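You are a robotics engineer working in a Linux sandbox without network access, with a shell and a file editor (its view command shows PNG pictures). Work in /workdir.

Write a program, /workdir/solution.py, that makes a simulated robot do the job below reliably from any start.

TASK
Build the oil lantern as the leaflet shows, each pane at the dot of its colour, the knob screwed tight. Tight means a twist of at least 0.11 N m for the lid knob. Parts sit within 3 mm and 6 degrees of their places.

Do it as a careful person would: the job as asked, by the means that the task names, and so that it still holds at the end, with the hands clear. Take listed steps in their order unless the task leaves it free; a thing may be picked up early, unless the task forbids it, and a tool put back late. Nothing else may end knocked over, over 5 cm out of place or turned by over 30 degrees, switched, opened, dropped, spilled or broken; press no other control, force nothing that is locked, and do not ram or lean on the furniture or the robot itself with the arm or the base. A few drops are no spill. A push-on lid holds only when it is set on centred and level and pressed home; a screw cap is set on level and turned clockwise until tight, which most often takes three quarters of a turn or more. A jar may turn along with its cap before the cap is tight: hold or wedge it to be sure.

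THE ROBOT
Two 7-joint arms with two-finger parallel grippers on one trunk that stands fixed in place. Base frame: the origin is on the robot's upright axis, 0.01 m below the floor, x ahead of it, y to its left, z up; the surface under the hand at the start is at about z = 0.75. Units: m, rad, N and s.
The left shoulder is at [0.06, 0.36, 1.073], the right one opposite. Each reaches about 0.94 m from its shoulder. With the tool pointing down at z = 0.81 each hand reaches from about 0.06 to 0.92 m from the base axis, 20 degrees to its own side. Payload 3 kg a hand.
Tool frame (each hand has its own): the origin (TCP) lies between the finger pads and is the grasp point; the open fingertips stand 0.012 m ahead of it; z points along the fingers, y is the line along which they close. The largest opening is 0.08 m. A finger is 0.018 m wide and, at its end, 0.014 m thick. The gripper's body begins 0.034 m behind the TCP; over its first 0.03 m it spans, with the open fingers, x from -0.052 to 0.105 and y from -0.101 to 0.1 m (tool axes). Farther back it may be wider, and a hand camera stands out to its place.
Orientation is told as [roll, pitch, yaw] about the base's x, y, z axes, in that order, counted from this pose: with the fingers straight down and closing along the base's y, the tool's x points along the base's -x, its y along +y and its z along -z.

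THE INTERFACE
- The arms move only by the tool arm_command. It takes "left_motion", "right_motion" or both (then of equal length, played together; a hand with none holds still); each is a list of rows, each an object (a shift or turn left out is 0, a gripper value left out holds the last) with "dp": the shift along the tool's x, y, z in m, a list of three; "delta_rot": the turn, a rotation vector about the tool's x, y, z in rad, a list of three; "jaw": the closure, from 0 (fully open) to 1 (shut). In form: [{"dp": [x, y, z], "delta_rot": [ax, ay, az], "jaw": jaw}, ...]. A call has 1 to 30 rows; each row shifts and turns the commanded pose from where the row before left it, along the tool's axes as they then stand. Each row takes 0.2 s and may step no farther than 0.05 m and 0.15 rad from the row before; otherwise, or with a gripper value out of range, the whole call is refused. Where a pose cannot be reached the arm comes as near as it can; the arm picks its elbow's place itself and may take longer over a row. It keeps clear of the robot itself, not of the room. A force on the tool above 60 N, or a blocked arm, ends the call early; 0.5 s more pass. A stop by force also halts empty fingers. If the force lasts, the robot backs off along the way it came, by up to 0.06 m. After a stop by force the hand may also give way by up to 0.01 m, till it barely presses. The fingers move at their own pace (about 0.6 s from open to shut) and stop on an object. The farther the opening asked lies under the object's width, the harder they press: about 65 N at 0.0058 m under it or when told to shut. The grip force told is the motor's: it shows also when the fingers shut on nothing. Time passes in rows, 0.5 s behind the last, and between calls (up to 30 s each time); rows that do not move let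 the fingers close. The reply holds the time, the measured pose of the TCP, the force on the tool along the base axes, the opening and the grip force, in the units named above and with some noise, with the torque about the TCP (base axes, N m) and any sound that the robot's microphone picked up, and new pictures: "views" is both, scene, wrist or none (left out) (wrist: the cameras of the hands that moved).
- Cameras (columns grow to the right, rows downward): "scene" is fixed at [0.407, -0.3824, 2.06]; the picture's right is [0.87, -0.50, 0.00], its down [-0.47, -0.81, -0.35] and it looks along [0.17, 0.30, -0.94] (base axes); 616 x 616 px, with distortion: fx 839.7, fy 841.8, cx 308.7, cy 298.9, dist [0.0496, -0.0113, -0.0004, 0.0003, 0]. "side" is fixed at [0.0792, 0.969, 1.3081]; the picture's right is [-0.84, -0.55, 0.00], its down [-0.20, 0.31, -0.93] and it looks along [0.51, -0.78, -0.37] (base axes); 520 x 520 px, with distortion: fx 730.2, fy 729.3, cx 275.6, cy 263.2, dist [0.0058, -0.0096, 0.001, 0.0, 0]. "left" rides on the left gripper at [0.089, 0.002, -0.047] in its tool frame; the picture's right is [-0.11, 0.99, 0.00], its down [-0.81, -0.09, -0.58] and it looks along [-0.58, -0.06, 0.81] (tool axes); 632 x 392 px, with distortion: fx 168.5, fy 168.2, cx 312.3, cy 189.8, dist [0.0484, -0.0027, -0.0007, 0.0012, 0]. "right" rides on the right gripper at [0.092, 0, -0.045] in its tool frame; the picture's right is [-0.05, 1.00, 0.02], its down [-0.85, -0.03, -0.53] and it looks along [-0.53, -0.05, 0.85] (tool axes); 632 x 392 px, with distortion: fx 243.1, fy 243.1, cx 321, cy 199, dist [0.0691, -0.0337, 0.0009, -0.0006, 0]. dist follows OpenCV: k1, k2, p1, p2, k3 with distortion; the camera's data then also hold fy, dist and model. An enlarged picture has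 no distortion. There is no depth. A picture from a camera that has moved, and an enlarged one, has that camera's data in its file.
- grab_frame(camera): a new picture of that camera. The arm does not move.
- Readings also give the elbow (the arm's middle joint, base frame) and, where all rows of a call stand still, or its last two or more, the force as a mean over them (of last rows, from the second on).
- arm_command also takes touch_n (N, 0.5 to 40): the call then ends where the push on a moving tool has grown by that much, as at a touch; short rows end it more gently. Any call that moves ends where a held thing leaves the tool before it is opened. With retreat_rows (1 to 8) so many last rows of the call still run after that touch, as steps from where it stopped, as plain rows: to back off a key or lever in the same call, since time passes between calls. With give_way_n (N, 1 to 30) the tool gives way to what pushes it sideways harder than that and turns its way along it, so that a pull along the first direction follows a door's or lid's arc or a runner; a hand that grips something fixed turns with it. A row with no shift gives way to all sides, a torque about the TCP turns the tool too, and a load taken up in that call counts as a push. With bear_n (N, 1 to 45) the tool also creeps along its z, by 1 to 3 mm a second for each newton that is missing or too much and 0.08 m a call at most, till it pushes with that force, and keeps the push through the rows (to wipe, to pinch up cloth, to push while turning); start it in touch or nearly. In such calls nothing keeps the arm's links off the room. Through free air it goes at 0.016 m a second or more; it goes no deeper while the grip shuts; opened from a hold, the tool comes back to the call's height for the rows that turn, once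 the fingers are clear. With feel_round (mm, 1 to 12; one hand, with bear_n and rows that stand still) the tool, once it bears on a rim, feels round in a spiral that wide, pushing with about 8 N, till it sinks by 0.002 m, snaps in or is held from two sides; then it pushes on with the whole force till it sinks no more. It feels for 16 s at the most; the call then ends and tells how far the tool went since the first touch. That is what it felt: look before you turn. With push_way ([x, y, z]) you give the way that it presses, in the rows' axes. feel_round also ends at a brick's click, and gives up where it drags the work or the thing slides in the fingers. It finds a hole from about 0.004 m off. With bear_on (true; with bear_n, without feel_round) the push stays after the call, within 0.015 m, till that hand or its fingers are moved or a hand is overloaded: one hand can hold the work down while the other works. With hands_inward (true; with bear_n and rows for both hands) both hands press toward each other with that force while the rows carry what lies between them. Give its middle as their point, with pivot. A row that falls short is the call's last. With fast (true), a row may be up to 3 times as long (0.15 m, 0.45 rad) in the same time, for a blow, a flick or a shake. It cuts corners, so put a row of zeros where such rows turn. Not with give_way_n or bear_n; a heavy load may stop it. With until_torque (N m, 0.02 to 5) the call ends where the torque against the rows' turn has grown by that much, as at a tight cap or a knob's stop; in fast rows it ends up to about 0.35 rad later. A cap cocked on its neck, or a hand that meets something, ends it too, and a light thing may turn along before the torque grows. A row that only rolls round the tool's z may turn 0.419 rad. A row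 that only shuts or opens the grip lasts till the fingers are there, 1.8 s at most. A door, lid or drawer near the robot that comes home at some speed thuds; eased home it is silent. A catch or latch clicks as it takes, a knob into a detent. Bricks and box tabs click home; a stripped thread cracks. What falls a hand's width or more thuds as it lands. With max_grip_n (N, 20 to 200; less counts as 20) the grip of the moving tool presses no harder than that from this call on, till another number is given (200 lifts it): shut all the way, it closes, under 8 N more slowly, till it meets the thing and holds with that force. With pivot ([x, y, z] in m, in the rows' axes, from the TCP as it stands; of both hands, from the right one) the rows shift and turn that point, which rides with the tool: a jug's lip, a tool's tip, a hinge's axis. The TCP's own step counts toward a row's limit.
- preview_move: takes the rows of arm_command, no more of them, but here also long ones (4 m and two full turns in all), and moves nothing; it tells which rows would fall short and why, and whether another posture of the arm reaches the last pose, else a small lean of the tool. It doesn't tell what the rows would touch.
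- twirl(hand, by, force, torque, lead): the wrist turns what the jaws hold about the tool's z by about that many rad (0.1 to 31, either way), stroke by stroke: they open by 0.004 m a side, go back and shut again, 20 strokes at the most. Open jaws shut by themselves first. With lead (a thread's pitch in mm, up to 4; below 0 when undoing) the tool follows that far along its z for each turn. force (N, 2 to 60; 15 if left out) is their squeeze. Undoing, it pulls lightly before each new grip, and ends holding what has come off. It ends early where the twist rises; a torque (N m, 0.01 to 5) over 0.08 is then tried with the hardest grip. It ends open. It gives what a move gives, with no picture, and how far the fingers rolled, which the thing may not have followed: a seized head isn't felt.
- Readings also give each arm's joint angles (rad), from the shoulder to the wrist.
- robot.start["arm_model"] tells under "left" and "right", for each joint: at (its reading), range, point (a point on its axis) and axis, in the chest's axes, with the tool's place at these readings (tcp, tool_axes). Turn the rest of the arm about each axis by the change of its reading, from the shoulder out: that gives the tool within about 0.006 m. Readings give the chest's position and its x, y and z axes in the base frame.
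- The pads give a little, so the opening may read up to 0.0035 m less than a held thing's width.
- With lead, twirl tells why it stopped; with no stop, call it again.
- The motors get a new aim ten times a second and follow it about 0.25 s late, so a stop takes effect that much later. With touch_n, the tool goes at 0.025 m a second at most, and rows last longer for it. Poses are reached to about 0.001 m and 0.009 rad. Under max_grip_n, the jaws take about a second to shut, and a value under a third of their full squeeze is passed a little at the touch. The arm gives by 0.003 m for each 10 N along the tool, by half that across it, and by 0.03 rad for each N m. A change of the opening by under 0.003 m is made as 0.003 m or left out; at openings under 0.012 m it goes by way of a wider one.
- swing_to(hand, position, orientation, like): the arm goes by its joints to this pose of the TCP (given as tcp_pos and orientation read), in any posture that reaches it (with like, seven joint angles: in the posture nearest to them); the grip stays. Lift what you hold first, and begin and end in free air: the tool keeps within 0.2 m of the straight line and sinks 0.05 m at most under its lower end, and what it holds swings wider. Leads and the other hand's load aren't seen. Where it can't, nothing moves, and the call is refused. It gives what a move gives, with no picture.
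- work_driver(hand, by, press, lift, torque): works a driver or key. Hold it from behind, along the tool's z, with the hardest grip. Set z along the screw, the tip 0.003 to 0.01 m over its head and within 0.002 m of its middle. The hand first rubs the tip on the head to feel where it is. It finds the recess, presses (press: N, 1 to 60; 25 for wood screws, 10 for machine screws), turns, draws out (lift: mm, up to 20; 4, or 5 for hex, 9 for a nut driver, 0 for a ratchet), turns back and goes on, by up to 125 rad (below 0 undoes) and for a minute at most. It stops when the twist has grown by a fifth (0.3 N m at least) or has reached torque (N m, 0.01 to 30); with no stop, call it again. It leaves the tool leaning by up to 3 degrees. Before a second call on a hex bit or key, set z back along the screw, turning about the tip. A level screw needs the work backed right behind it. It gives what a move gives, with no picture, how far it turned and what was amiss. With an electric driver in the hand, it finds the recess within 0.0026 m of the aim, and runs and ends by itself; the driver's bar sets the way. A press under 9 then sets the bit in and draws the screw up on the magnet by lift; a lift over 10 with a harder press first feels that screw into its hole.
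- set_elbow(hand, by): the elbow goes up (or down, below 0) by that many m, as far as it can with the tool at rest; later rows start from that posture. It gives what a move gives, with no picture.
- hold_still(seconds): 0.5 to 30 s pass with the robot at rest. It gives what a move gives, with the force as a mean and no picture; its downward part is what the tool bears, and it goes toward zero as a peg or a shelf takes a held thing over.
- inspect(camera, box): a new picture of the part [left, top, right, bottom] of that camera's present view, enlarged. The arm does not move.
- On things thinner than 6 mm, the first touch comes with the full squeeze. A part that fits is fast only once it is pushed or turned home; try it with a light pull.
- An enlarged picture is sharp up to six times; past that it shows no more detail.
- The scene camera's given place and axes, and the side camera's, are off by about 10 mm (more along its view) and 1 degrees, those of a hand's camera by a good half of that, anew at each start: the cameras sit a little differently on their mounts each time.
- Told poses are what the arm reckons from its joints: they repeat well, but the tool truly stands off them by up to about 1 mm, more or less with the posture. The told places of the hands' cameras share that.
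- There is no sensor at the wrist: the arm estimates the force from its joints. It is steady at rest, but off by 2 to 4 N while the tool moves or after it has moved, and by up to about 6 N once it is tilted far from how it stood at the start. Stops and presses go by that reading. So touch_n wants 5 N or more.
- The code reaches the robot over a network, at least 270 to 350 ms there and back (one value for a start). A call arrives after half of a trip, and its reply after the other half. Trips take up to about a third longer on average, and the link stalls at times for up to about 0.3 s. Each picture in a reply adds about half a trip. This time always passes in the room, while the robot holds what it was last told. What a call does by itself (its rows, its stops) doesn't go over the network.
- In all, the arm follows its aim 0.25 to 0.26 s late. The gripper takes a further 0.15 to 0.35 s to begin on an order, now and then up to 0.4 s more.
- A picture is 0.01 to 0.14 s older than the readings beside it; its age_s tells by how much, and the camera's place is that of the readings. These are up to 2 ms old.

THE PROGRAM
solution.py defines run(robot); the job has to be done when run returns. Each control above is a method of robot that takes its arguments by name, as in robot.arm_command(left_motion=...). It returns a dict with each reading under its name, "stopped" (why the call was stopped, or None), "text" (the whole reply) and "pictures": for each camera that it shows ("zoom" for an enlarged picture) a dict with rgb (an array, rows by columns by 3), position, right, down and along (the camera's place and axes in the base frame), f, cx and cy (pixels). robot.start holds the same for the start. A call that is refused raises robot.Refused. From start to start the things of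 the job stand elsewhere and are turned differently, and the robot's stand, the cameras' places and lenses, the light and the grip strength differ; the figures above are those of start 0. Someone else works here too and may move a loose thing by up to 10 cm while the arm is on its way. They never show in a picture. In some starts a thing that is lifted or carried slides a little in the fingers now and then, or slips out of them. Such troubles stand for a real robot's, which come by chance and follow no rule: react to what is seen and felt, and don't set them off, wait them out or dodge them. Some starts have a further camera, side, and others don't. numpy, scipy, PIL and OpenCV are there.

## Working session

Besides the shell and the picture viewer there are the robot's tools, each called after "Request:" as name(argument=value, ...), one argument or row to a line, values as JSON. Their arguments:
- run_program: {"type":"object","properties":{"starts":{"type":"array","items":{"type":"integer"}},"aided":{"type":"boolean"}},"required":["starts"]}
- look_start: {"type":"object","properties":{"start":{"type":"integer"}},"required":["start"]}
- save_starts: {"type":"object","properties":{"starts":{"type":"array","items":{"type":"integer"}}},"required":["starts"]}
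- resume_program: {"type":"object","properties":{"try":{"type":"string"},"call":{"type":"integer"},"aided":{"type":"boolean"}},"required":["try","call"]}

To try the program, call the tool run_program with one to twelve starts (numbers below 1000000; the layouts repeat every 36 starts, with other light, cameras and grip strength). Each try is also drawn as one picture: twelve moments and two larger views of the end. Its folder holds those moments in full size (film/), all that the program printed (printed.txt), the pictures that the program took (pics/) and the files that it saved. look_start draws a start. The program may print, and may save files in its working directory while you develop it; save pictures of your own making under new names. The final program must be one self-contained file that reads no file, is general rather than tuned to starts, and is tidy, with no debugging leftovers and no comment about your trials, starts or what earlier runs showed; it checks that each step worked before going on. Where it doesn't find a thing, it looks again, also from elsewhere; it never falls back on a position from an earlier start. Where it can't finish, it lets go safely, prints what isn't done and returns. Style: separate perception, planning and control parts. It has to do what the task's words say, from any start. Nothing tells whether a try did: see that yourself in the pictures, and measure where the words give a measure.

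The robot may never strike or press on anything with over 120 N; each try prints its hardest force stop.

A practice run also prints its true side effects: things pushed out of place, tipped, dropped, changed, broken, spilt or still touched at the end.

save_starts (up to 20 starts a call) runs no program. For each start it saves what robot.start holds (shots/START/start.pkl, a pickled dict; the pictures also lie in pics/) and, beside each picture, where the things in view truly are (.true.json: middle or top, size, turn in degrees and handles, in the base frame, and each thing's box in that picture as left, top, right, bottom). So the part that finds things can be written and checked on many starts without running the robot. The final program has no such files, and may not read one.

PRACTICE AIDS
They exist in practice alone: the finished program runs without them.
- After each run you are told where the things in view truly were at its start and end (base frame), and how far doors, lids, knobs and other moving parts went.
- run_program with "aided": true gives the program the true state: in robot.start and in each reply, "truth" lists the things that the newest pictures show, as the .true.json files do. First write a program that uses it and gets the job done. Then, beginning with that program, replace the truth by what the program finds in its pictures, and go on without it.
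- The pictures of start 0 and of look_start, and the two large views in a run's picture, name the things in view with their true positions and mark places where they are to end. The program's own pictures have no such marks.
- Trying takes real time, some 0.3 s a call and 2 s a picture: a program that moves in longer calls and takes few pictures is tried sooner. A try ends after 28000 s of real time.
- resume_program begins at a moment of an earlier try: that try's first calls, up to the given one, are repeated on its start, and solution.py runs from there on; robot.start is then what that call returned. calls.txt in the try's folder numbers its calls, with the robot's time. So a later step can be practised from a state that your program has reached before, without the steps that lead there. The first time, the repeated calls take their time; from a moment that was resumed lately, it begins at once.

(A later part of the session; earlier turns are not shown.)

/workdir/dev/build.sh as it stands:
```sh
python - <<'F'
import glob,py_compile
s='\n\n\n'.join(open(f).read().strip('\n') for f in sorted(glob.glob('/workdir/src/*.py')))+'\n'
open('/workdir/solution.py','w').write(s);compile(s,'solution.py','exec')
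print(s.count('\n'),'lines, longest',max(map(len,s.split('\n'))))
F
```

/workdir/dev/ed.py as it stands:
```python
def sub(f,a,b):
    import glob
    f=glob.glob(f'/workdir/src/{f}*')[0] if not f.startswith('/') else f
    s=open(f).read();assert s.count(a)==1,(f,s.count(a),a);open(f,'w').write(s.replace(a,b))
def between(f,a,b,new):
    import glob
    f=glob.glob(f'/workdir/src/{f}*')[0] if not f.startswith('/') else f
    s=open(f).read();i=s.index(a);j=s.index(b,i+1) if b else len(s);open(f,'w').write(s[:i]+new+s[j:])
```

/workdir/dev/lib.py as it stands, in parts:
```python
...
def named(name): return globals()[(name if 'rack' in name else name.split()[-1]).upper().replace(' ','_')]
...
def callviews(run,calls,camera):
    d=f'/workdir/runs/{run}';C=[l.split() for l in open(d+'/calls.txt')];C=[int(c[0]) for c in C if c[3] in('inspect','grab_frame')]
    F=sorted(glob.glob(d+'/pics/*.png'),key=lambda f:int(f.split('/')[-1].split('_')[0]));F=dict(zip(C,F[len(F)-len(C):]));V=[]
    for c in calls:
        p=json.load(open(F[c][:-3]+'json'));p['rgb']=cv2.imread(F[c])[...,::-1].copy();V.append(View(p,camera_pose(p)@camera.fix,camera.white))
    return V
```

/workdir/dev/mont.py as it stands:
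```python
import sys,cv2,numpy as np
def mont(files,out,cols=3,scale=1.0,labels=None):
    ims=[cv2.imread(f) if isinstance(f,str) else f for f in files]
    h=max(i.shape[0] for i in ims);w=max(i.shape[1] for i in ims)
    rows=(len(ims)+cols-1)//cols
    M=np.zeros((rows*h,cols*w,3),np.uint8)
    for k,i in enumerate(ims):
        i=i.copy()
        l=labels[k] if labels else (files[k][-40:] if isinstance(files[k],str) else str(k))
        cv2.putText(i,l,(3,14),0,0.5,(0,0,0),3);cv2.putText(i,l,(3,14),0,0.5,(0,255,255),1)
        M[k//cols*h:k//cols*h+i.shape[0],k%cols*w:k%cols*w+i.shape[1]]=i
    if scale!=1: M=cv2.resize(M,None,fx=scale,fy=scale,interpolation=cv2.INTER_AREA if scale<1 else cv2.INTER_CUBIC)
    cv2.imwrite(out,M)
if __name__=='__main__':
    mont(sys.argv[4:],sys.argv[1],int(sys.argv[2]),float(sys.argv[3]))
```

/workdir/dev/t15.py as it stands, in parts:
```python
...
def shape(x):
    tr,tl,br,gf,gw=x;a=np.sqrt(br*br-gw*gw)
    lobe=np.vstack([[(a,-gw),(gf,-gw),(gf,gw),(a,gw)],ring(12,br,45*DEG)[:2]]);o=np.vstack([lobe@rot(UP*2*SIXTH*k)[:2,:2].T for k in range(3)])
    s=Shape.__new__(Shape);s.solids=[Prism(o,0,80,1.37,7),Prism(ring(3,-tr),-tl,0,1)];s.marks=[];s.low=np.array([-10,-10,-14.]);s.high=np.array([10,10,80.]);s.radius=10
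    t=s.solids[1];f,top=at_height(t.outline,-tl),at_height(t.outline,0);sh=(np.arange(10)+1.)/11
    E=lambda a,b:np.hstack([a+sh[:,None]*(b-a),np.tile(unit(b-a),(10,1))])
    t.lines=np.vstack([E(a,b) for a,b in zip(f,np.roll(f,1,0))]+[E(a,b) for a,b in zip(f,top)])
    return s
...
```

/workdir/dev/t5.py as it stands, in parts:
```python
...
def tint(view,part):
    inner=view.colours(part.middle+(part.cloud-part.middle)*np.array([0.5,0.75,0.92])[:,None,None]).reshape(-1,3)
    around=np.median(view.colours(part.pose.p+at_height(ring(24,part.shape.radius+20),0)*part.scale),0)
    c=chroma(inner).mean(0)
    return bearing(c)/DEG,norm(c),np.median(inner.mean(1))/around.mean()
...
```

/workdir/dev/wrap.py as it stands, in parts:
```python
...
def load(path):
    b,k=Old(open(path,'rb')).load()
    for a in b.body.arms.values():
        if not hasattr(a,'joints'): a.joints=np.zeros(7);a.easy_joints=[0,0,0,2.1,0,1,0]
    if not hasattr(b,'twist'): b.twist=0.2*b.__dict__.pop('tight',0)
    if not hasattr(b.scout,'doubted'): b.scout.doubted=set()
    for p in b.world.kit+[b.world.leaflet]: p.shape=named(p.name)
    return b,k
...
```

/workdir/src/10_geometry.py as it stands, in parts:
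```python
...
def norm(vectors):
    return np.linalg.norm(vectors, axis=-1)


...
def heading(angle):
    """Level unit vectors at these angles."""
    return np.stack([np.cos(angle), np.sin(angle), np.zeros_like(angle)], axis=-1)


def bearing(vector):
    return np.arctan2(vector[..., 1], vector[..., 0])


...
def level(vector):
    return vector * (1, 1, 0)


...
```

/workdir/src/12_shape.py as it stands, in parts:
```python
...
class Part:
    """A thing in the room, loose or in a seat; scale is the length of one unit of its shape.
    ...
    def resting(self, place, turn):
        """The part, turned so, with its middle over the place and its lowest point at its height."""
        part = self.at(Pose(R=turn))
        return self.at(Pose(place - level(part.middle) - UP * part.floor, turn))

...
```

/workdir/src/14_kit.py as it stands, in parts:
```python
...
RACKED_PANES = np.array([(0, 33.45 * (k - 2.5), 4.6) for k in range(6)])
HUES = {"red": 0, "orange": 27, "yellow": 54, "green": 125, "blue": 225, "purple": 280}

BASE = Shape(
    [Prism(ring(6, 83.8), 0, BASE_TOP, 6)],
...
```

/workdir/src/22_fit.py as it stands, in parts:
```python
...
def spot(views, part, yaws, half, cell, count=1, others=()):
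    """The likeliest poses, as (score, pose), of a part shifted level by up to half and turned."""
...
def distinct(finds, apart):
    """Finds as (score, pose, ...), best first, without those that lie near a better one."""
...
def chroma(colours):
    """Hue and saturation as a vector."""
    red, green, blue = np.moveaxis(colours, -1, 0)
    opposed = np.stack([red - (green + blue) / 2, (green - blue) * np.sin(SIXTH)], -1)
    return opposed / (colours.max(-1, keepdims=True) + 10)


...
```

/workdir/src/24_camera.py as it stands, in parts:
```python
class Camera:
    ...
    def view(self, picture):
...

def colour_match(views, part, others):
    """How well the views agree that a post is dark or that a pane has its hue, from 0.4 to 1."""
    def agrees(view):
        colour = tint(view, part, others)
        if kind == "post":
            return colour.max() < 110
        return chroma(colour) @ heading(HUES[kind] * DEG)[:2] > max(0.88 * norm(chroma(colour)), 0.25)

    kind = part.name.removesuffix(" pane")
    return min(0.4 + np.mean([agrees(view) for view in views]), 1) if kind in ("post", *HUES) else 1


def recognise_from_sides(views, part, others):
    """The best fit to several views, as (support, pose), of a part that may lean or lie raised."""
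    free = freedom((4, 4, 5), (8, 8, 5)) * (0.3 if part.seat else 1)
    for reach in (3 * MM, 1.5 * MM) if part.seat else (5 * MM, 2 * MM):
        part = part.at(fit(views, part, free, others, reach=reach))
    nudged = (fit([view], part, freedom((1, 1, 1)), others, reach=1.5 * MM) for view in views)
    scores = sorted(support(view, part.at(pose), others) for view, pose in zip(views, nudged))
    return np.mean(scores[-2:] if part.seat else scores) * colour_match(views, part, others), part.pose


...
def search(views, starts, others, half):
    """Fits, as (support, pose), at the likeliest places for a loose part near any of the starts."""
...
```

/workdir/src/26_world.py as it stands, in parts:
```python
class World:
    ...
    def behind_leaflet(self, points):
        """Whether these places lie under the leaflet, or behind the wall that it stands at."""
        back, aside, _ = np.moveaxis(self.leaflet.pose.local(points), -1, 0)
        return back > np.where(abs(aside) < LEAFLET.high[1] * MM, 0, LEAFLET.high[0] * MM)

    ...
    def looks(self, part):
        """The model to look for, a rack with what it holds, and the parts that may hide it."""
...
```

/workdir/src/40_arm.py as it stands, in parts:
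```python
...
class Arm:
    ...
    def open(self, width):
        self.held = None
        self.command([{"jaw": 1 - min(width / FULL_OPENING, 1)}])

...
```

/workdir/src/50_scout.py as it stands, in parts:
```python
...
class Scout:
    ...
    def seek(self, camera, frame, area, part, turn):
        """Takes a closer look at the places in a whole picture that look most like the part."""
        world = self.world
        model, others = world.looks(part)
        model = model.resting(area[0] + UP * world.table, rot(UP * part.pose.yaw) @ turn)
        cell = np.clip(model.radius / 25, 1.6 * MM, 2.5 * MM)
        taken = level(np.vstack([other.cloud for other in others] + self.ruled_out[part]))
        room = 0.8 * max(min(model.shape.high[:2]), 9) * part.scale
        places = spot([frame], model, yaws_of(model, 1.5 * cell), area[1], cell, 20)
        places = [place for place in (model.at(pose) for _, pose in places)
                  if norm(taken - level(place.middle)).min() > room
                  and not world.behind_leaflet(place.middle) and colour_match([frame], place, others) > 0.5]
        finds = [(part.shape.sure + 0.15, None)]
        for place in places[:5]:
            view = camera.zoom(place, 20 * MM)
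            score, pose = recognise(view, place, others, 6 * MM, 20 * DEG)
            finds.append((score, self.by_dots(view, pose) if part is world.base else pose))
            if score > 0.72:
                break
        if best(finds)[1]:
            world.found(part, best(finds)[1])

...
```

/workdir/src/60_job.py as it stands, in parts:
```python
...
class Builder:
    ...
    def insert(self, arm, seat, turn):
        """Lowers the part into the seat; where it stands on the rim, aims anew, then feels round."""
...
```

View /tmp/a.png

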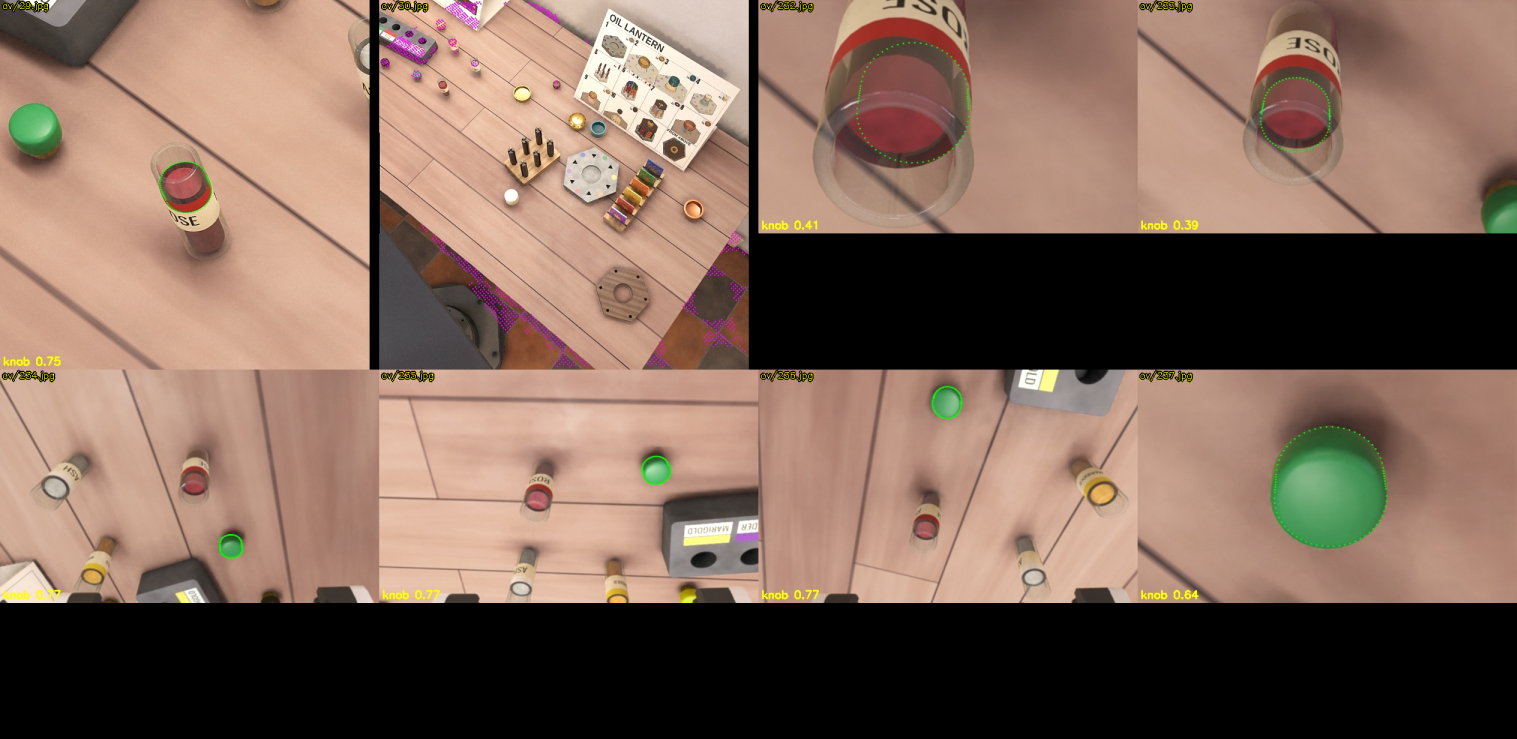

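```bash
cd /workdir/dev; ls ../shots | head -30; cat > kc.py <<'F'
from lib import *
import wrap as W
import colorsys
rows={}
for d in sorted(glob.glob('/workdir/runs/052*')):
    for f in sorted(glob.glob(d+'/ov/*.pkl'),key=lambda f:int(f.split('/')[-1][:-4])):
        kind,view,(name,pose,scale,seated,ns),oth,r,extra,_=pickle.load(open(f,'rb'))
        if name in('knob','dish','cup','candle','bowl','lid') and kind in('see','side') and not seated and r[0]>0.45:
            p=Part(name,W.named(name),r[1],scale)
            c=tint(view,p);ch=chroma(c)
            rows.setdefault(name,[]).append((d[-3:],f.split('/')[-1][:-4],view.rgb.shape[0],r[0],c,bearing(ch)/DEG,norm(ch)))
for n,R in rows.items():
    print(n)
    if n=='knob':
        for r in R: print(' ',r[0],r[1],r[2],round(r[3],2),r[4].round(),round(r[5]),round(r[6],2))
    else:
        A=np.array([(r[3],r[4].max(),r[5],r[6]) for r in R]);print(' ',A.min(0),np.median(A,0),A.max(0))
F
python kc.py
```

```text
0
1
10
11
12
13
14
15
16
17
18
19
2
3
36
4
40
5
6
7
72
8
9
lid
  [  0.717 112.883  32.75    0.395] [  0.847 189.79   39.037   0.452] [  0.903 249.862  50.77    0.536]
cup
  [   0.681   49.071 -179.28     0.099] [   0.87   100.503 -170.755    0.269] [  0.935 182.36  174.508   0.593]
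bowl
  [   0.501  111.381 -143.447    0.012] [  0.803 212.163  20.079   0.422] [  0.88  259.18   56.769   0.675]
candle
  [   0.706  146.904 -177.841    0.002] [  0.96  226.805  -5.496   0.064] [  0.989 272.32  180.      0.163]
knob
  146 37 616 0.9 [119.  97.  88.] 16 0.21
  146 46 389 0.89 [65. 49. 43.] 15 0.26
  146 47 389 0.88 [54. 40. 36.] 13 0.25
  146 50 389 0.9 [55. 41. 35.] 17 0.28
  146 231 389 0.95 [91. 73. 65.] 17 0.24
  146 232 389 0.8 [54. 39. 33.] 16 0.28
  149 35 616 0.86 [109.  89.  74.] 25 0.25
  149 43 389 0.92 [101.  78.  62.] 24 0.3
  149 44 389 0.78 [66. 53. 43.] 26 0.26
  149 47 389 0.84 [121.  95.  76.] 25 0.3
  149 236 389 0.91 [136. 108.  86.] 26 0.3
  149 237 389 0.83 [112.  86.  70.] 22 0.3
  150 37 616 0.97 [123.  93.  82.] 15 0.28
  150 222 389 0.98 [148. 109. 100.] 11 0.28
  150 223 389 0.93 [120.  91.  84.] 11 0.25
  152 39 616 0.94 [129.  98.  83.] 19 0.29
  152 47 389 0.93 [98. 71. 60.] 16 0.31
  152 48 389 0.85 [76. 55. 46.] 17 0.31
  152 51 389 0.81 [92. 69. 60.] 15 0.28
  152 230 389 0.93 [117.  87.  75.] 16 0.3
  152 231 389 0.86 [93. 68. 58.] 16 0.31
  157 38 616 0.88 [133. 105.  89.] 20 0.27
  157 251 389 0.91 [106.  79.  67.] 18 0.3
  157 252 389 0.8 [64. 46. 38.] 19 0.31
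  159 37 616 0.95 [129. 101.  95.] 10 0.23
  159 232 389 0.96 [107.  80.  77.] 6 0.25
  159 233 389 0.88 [75. 53. 50.] 7 0.28
  164 30 616 0.85 [107.  86.  76.] 18 0.24
  164 229 389 0.83 [91. 69. 62.] 13 0.26
  164 230 389 0.74 [55. 42. 37.] 16 0.25
  165 43 616 0.87 [130. 105.  98.] 12 0.21
  165 227 389 0.96 [86. 65. 60.] 10 0.25
  165 228 389 0.9 [82. 61. 56.] 11 0.26
  166 37 616 0.92 [148. 120. 111.] 14 0.21
  166 225 389 0.89 [147. 117. 101.] 20 0.25
  166 226 389 0.85 [66. 49. 42.] 14 0.28
  167 29 616 0.75 [164.  87.  92.] -4 0.43
  167 234 389 0.77 [ 70. 157.  96.] 137 0.46
  167 235 389 0.77 [113. 198. 141.] 138 0.36
  167 236 389 0.77 [ 92. 170. 116.] 137 0.38
  167 237 389 0.64 [ 82. 157. 104.] 137 0.4
  167 238 389 0.49 [ 45. 102.  60.] 134 0.46
  168 33 616 0.9 [113.  94.  81.] 22 0.23
  168 238 389 0.97 [93. 72. 61.] 20 0.27
  168 239 389 0.83 [44. 34. 30.] 15 0.23
  169 35 616 0.85 [121.  95.  89.] 11 0.23
  169 217 389 0.9 [107.  78.  72.] 10 0.28
  169 218 389 0.8 [104.  74.  68.] 10 0.29
dish
  [   0.73   126.613 -143.447    0.009] [  0.834 187.77   37.104   0.469] [  0.896 261.278 143.44    0.613]
```

```bash
cd /workdir/dev; python mont.py /tmp/a.png 5 0.55 $(for s in $(seq 0 19); do ls ../shots/$s/pics/*scene.png; done)
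```

```text
(no output)
```

View /tmp/a.png

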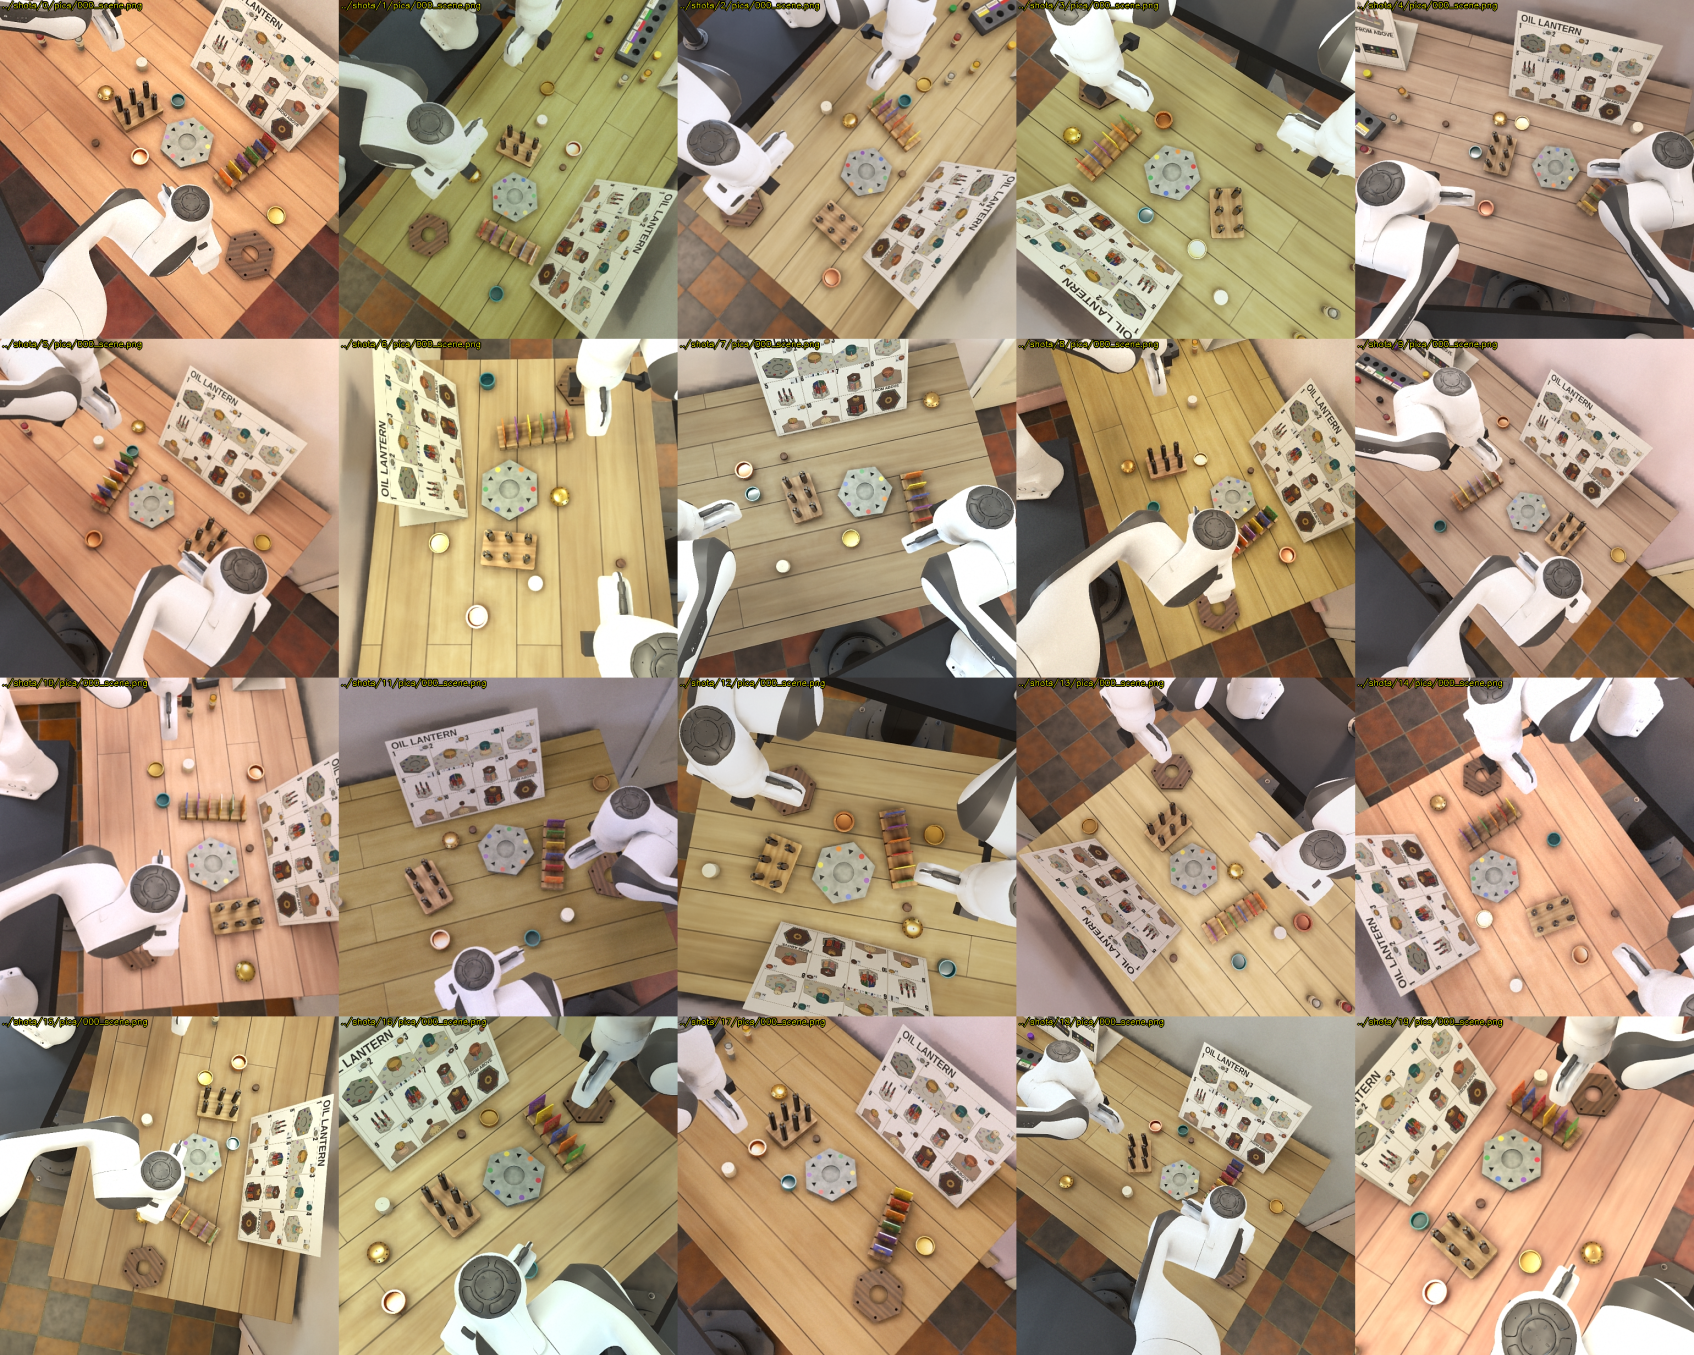

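```bash
cd /workdir/dev; sed -n '/def callviews/,$p' lib.py; cat ed.py; grep -n grab_frame ../runs/052_start167/calls.txt | head -3; cat > kc2.py <<'F'
from lib import *
import wrap as W, re
for d in sorted(glob.glob('/workdir/runs/052*')):
    run=d.split('/')[-1]
    n=sorted(int(f.split('/')[-1][:-4]) for f in glob.glob(d+'/snap/*.pkl'))[1]
    b,_=W.load(f'{d}/snap/{n}.pkl');w=b.world
    c=int(re.search(r'\d+',[l for l in open(d+'/calls.txt') if 'grab_frame' in l][0])[0])
    f=f'{d}/pics/{c:03d}_scene'
    p=dict(b.body.scene.first);p['rgb']=cv2.imread(f+'.png')[...,::-1].copy()
    frame=b.body.scene.view(p)
    part=w.knob;model,others=w.looks(part)
    model=model.resting(WORK_AREA[0]+UP*w.table,np.eye(3))
    taken=level(np.vstack([o.cloud for o in others]))
    out=[]
    for s,pose in spot([frame],model,[0],WORK_AREA[1],1.6*MM,20):
        pl=model.at(pose)
        if norm(taken-level(pl.middle)).min()>9*MM and not w.behind_leaflet(pl.middle):
            col=tint(frame,pl,others);ch=chroma(col)
            out.append(f"{'*' if norm(pl.middle-part.middle)<.01 else ''}{s:.2f}:h{bearing(ch)/DEG:.0f},s{norm(ch):.2f},v{col.max():.0f},d{norm(ch-0.26*heading(16*DEG)[:2]):.2f}")
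    print(run[-3:],' '.join(out[:7]))
F
python kc2.py
```

```text
def callviews(run,calls,camera):
    d=f'/workdir/runs/{run}';C=[l.split() for l in open(d+'/calls.txt')];C=[int(c[0]) for c in C if c[3] in('inspect','grab_frame')]
    F=sorted(glob.glob(d+'/pics/*.png'),key=lambda f:int(f.split('/')[-1].split('_')[0]));F=dict(zip(C,F[len(F)-len(C):]));V=[]
    for c in calls:
        p=json.load(open(F[c][:-3]+'json'));p['rgb']=cv2.imread(F[c])[...,::-1].copy();V.append(View(p,camera_pose(p)@camera.fix,camera.white))
    return V
def sub(f,a,b):
    import glob
    f=glob.glob(f'/workdir/src/{f}*')[0] if not f.startswith('/') else f
    s=open(f).read();assert s.count(a)==1,(f,s.count(a),a);open(f,'w').write(s.replace(a,b))
def between(f,a,b,new):
    import glob
    f=glob.glob(f'/workdir/src/{f}*')[0] if not f.startswith('/') else f
    s=open(f).read();i=s.index(a);j=s.index(b,i+1) if b else len(s);open(f,'w').write(s[:i]+new+s[j:])
5:5 10.8 s grab_frame
62:62 154.9 s grab_frame
73:73 185.4 s grab_frame[ WARN:0@0.365] global loadsave.cpp:275 findDecoder imread_('/workdir/runs/052_start146/pics/005_scene.png'): can't open/read file: check file path/integrity
Traceback (most recent call last):
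  File "/workdir/dev/kc2.py", line 9, in <module>
    p=dict(b.body.scene.first);p['rgb']=cv2.imread(f+'.png')[...,::-1].copy()
                                        ~~~~~~~~~~~~~~~~~~~~^^^^^^^^^^
TypeError: 'NoneType' object is not subscriptable
```

```bash
cd /workdir/dev; python - <<'F'
s=open('kc2.py').read()
i=s.index("    c=int(re");j=s.index("    part=w.knob")
s=s[:i]+"""    c=int([l for l in open(d+'/calls.txt') if 'grab_frame' in l][1].split()[0])
    frame=callviews(run,[c],b.body.scene)[0]
"""+s[j:]
open('kc2.py','w').write(s)
F
python kc2.py
```

```text
146 *0.66:h15,s0.23,v121,d0.04 0.37:h23,s0.23,v180,d0.04
149 *0.67:h26,s0.27,v107,d0.05 0.43:h20,s0.17,v153,d0.09 0.36:h42,s0.32,v193,d0.14 0.36:h27,s0.41,v120,d0.17
150 *0.64:h16,s0.28,v118,d0.02
152 *0.77:h21,s0.30,v142,d0.05 0.46:h32,s0.21,v169,d0.08 0.38:h22,s0.10,v207,d0.16
157 *0.67:h20,s0.27,v136,d0.02
159 *0.70:h12,s0.23,v133,d0.03 0.61:h41,s0.05,v171,d0.22 0.43:h38,s0.18,v171,d0.12 0.40:h44,s0.16,v181,d0.14 0.38:h-163,s0.03,v238,d0.29
164 *0.64:h18,s0.24,v126,d0.02 0.36:h18,s0.24,v67,d0.02 0.36:h23,s0.24,v53,d0.04 0.35:h15,s0.55,v115,d0.29
165 *0.76:h13,s0.22,v137,d0.04 0.62:h-8,s0.38,v162,d0.18 0.44:h28,s0.03,v191,d0.23 0.41:h11,s0.14,v70,d0.13 0.40:h10,s0.35,v88,d0.09
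166 *0.59:h16,s0.23,v136,d0.03 0.58:h11,s0.06,v180,d0.20 0.50:h-5,s0.41,v147,d0.19
167 *0.70:h-1,s0.40,v169,d0.17 0.66:h22,s0.27,v155,d0.03 0.66:h38,s0.48,v227,d0.26 0.57:h137,s0.42,v195,d0.59 0.50:h22,s0.04,v210,d0.22 0.38:h10,s0.17,v176,d0.09 0.37:h23,s0.27,v159,d0.04
168 *0.73:h22,s0.21,v112,d0.05 0.44:h31,s0.04,v155,d0.22 0.42:h22,s0.27,v158,d0.03 0.41:h25,s0.22,v154,d0.06 0.41:h22,s0.21,v148,d0.06 *0.39:h22,s0.26,v87,d0.03 0.39:h24,s0.22,v160,d0.05
169 *0.59:h13,s0.23,v127,d0.03 0.40:h-3,s0.45,v143,d0.22
```

```bash
cd /workdir/dev; python - <<'F'
from ed import *
between('24','def colour_match','def recognise_from_sides','''def colour_match(views, part, others):
    """How well the views agree, from 0.4 to 1, that a post is dark, the knob brown, a pane of its hue."""
    def agrees(view):
        colour = tint(view, part, others)
        if kind == "post":
            return colour.max() < 110
        if kind == "knob":
            return norm(chroma(colour) - KNOB_CHROMA) < 0.11
        return chroma(colour) @ heading(HUES[kind] * DEG)[:2] > max(0.88 * norm(chroma(colour)), 0.25)

    kind = part.name.removesuffix(" pane")
    if kind not in ("post", "knob", *HUES):
        return 1
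    return min(0.4 + np.mean([agrees(view) for view in views]), 1)


''')
sub('14','"purple": 280}\n','"purple": 280}\nKNOB_CHROMA = 0.26 * heading(16 * DEG)[:2]\n')
sub('50','            if score > 0.72:\n','            if score > part.shape.sure + 0.38:\n')
F
cat > kc3.py <<'F'
from lib import *
import wrap as W
# the search near the vial, with the views that were taken
d='/workdir/runs/052_start167'
b,_=W.load(d+'/snap/612.pkl');w=b.world
V=[pickle.load(open(f'{d}/ov/{k}.pkl','rb'))[1] for k in(234,235,236)]
part=w.knob;part.astray=True;model,others=w.looks(part)
for turns in STANCES[KNOB]:
    starts=[model.resting(level(part.middle)+UP*w.table,t) for t in turns]
    print([(round(s,2),p.p) for s,p in distinct(search(V,starts,others,0.12),.02)[:4]])
F
python kc3.py; ls ../runs | head -50 | tr '\n' ' '
```

```text
[(np.float64(0.26), array([0.603, 0.468, 0.742])), (np.float64(0.2), array([0.563, 0.47 , 0.75 ])), (np.float64(0.2), array([0.573, 0.441, 0.731])), (np.float64(0.19), array([0.588, 0.483, 0.745]))]
[(np.float64(0.34), array([0.601, 0.472, 0.751])), (np.float64(0.23), array([0.572, 0.443, 0.736])), (np.float64(0.18), array([0.562, 0.47 , 0.752]))]
002_start4 004_start4 005_start4 006_start4 007_start4 008_start4 009_start4 010_start4 011_start4 012_start4 013_start4 014_start4 015_start4 016_start0 016_start14 016_start6 017_start4 018_start0 018_start1 018_start2 018_start3 018_start4 018_start5 019_start4 020_start4 021_start4 022_start1 022_start10 022_start11 022_start2 022_start3 022_start5 022_start6 022_start7 022_start8 022_start9 023_start5 024_start5 025_start5 026_start5 027_start5 028_start11 028_start5 029_start0 029_start10 029_start11 029_start12 029_start13 029_start2 029_start6 
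```

```bash
cd /workdir; cat dev/drop.py; for d in runs/052*; do echo $d $(grep -c "touched" $d/log.txt) $(grep "PLAN knob" $d/log.txt | tail -1 | cut -c1-80); done; grep -h PLACED runs/052*/log.txt | grep -v "table\|rack" | python -c "
import sys,re,numpy as np
R={}
for l in sys.stdin:
    m=re.search(r'PLACED (.*?) \[(.*)\]',l);R.setdefault(m[1].split()[-1],[]).append(np.linalg.norm([float(x) for x in m[2].split()]))
for k,v in R.items(): print(k,len(v),round(np.median(v),1),round(max(v),1))"
```

```text
import wrap as W,os
from wrap import L,np
def run(robot,picks=None,resume=None):
    rng=np.random.default_rng(int(os.getcwd().split('start')[-1])+int(os.getcwd().split('/')[-1][:3])*100);count={};done=set()
    picks=picks or {(n,int(k)) for n in('post','pane') for k in rng.choice(6,3,False)}|{(n,0) for n in rng.choice(['dish','cup','candle','crown','bowl','lid','knob'],3,False)}
    f=L.Body.go_over
    def g(body,arm,pose,width=None):
        part=arm.held
        if part and part not in done:
            done.add(part);kind=part.name.split()[-1];count[kind]=count.get(kind,-1)+1
            if (kind,count[kind]) in picks:
                room=L.Room(body.world,part);route=room.route(arm.bulk(),arm.aim,room.hover(arm.bulk(),pose))
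                rows=sum((L.rows_between(a,b,.045) for a,b in zip([arm.aim,*route],route)),[]);k=int((rng.uniform(1,4.5)-2.3)/.2)
                if k<0: rows=[{},{},{}]+rows
                rows[min(max(k,0),len(rows)-1)]['jaw']=max(0,1-(arm.width+.008)/.08);rows=rows[:max(k,0)+4]
                arm.held=None;arm.command(rows);arm.aim=arm.pose;part.pose=arm.pose@arm.grip.inverse();W.log('TROUBLE x DROP',part.name,'row',k);e=L.Lost(part);e.told=1;raise e
        return f(body,arm,pose,width)
    L.Body.go_over=g
    def assemble(b):
        fails=0
        while not b.finished and fails<8:
            try: b.persist(b.advance)
            except L.Trouble as e:
                fails+=1;w=b.world
                bad=w.missing[:1] or [p for ws in b.undone()[:1] for p,_ in ws][:1]
                W.log('TROUBLE x FAILED',[p.name for p in bad])
                if any(a.held for a in b.body.arms.values()): raise
                for p in bad:
                    for s in b.steps: s.pop(p,None)
                    if p in w.missing: w.missing.remove(p);w.kit.remove(p)
                    if p.name in('cup','crown','bowl','lid','knob'):
                        if p.name!='cup': return
                        b.steps[2].clear()
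        b.body.park()
    L.Builder.assemble=assemble;L.Builder.TRIES=4;L.Builder.tighten=lambda b:setattr(b,'finished',True)
    W.run(robot,resume=resume,job=assemble if resume else None)
runs/052_start146 8 611 1116 PLAN knob left cost 0.1 w22.8 tilt 0 roll -0.0 at [0.42 0.37 0.742]
runs/052_start149 13 632 1178 PLAN knob left cost 0.1 w22.8 tilt 0 roll -0.1 at [ 0.42 -0.171 0.73
runs/052_start150 13 581 1107 PLAN knob right cost 0.2 w22.8 tilt 0 roll 1.2 at [0.381 0.07 0.746]
runs/052_start152 17 591 1095 PLAN knob left cost 0.1 w22.8 tilt 0 roll -0.0 at [ 0.45 -0.019 0.73
runs/052_start157 21 661 1255 PLAN knob left cost 4.9 w22.8 tilt 25 roll -0.1 at [0.866 0.144 0.749]
runs/052_start159 10 600 1069 PLAN knob left cost 0.2 w22.8 tilt 0 roll -0.9 at [0.8 0.409 0.741]
runs/052_start164 16 607 1118 PLAN knob left cost 6.3 w22.8 tilt 20 roll -0.1 at [0.841 0.123 0.75 ]
runs/052_start165 11 586 1084 PLAN knob left cost 0.4 w22.8 tilt 0 roll 1.0 at [0.775 0.197 0.749] -
runs/052_start166 12 576 1073 PLAN knob left cost 2.6 w22.8 tilt 15 roll 0.6 at [0.894 0.312 0.74 ]
runs/052_start167 39 624 1198 PLAN knob left cost 4.7 w22.8 tilt 0 roll 1.4 at [0.531 0.577 0.735] -
runs/052_start168 26 623 1198 PLAN knob left cost 0.4 w22.8 tilt 0 roll 1.0 at [0.776 0.188 0.731] -
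runs/052_start169 14 553 1026 PLAN knob left cost 4.0 w22.8 tilt 7 roll -1.4 at [0.806 0.054 0.735]
dish 12 1.3 1.6
cup 12 0.5 1.4
candle 12 1.3 2.1
post 72 0.5 1.1
pane 72 0.5 1.8
crown 12 0.8 0.9
bowl 12 0.6 1.1
lid 12 1.2 1.7
knob 11 0.3 0.6
```

```bash
cd /workdir; for d in runs/052*; do case $d in *167) ;; *) rm -rf $d/ov $d/snap;; esac; done; bash dev/build.sh; cp solution.py dev/solution_053.py; cat > solution.py <<'F'
import sys; sys.path.insert(0,'/workdir/dev')
import drop
def run(robot): drop.run(robot,picks={('knob',0)})
F
```

```text
2267 lines, longest 108
```

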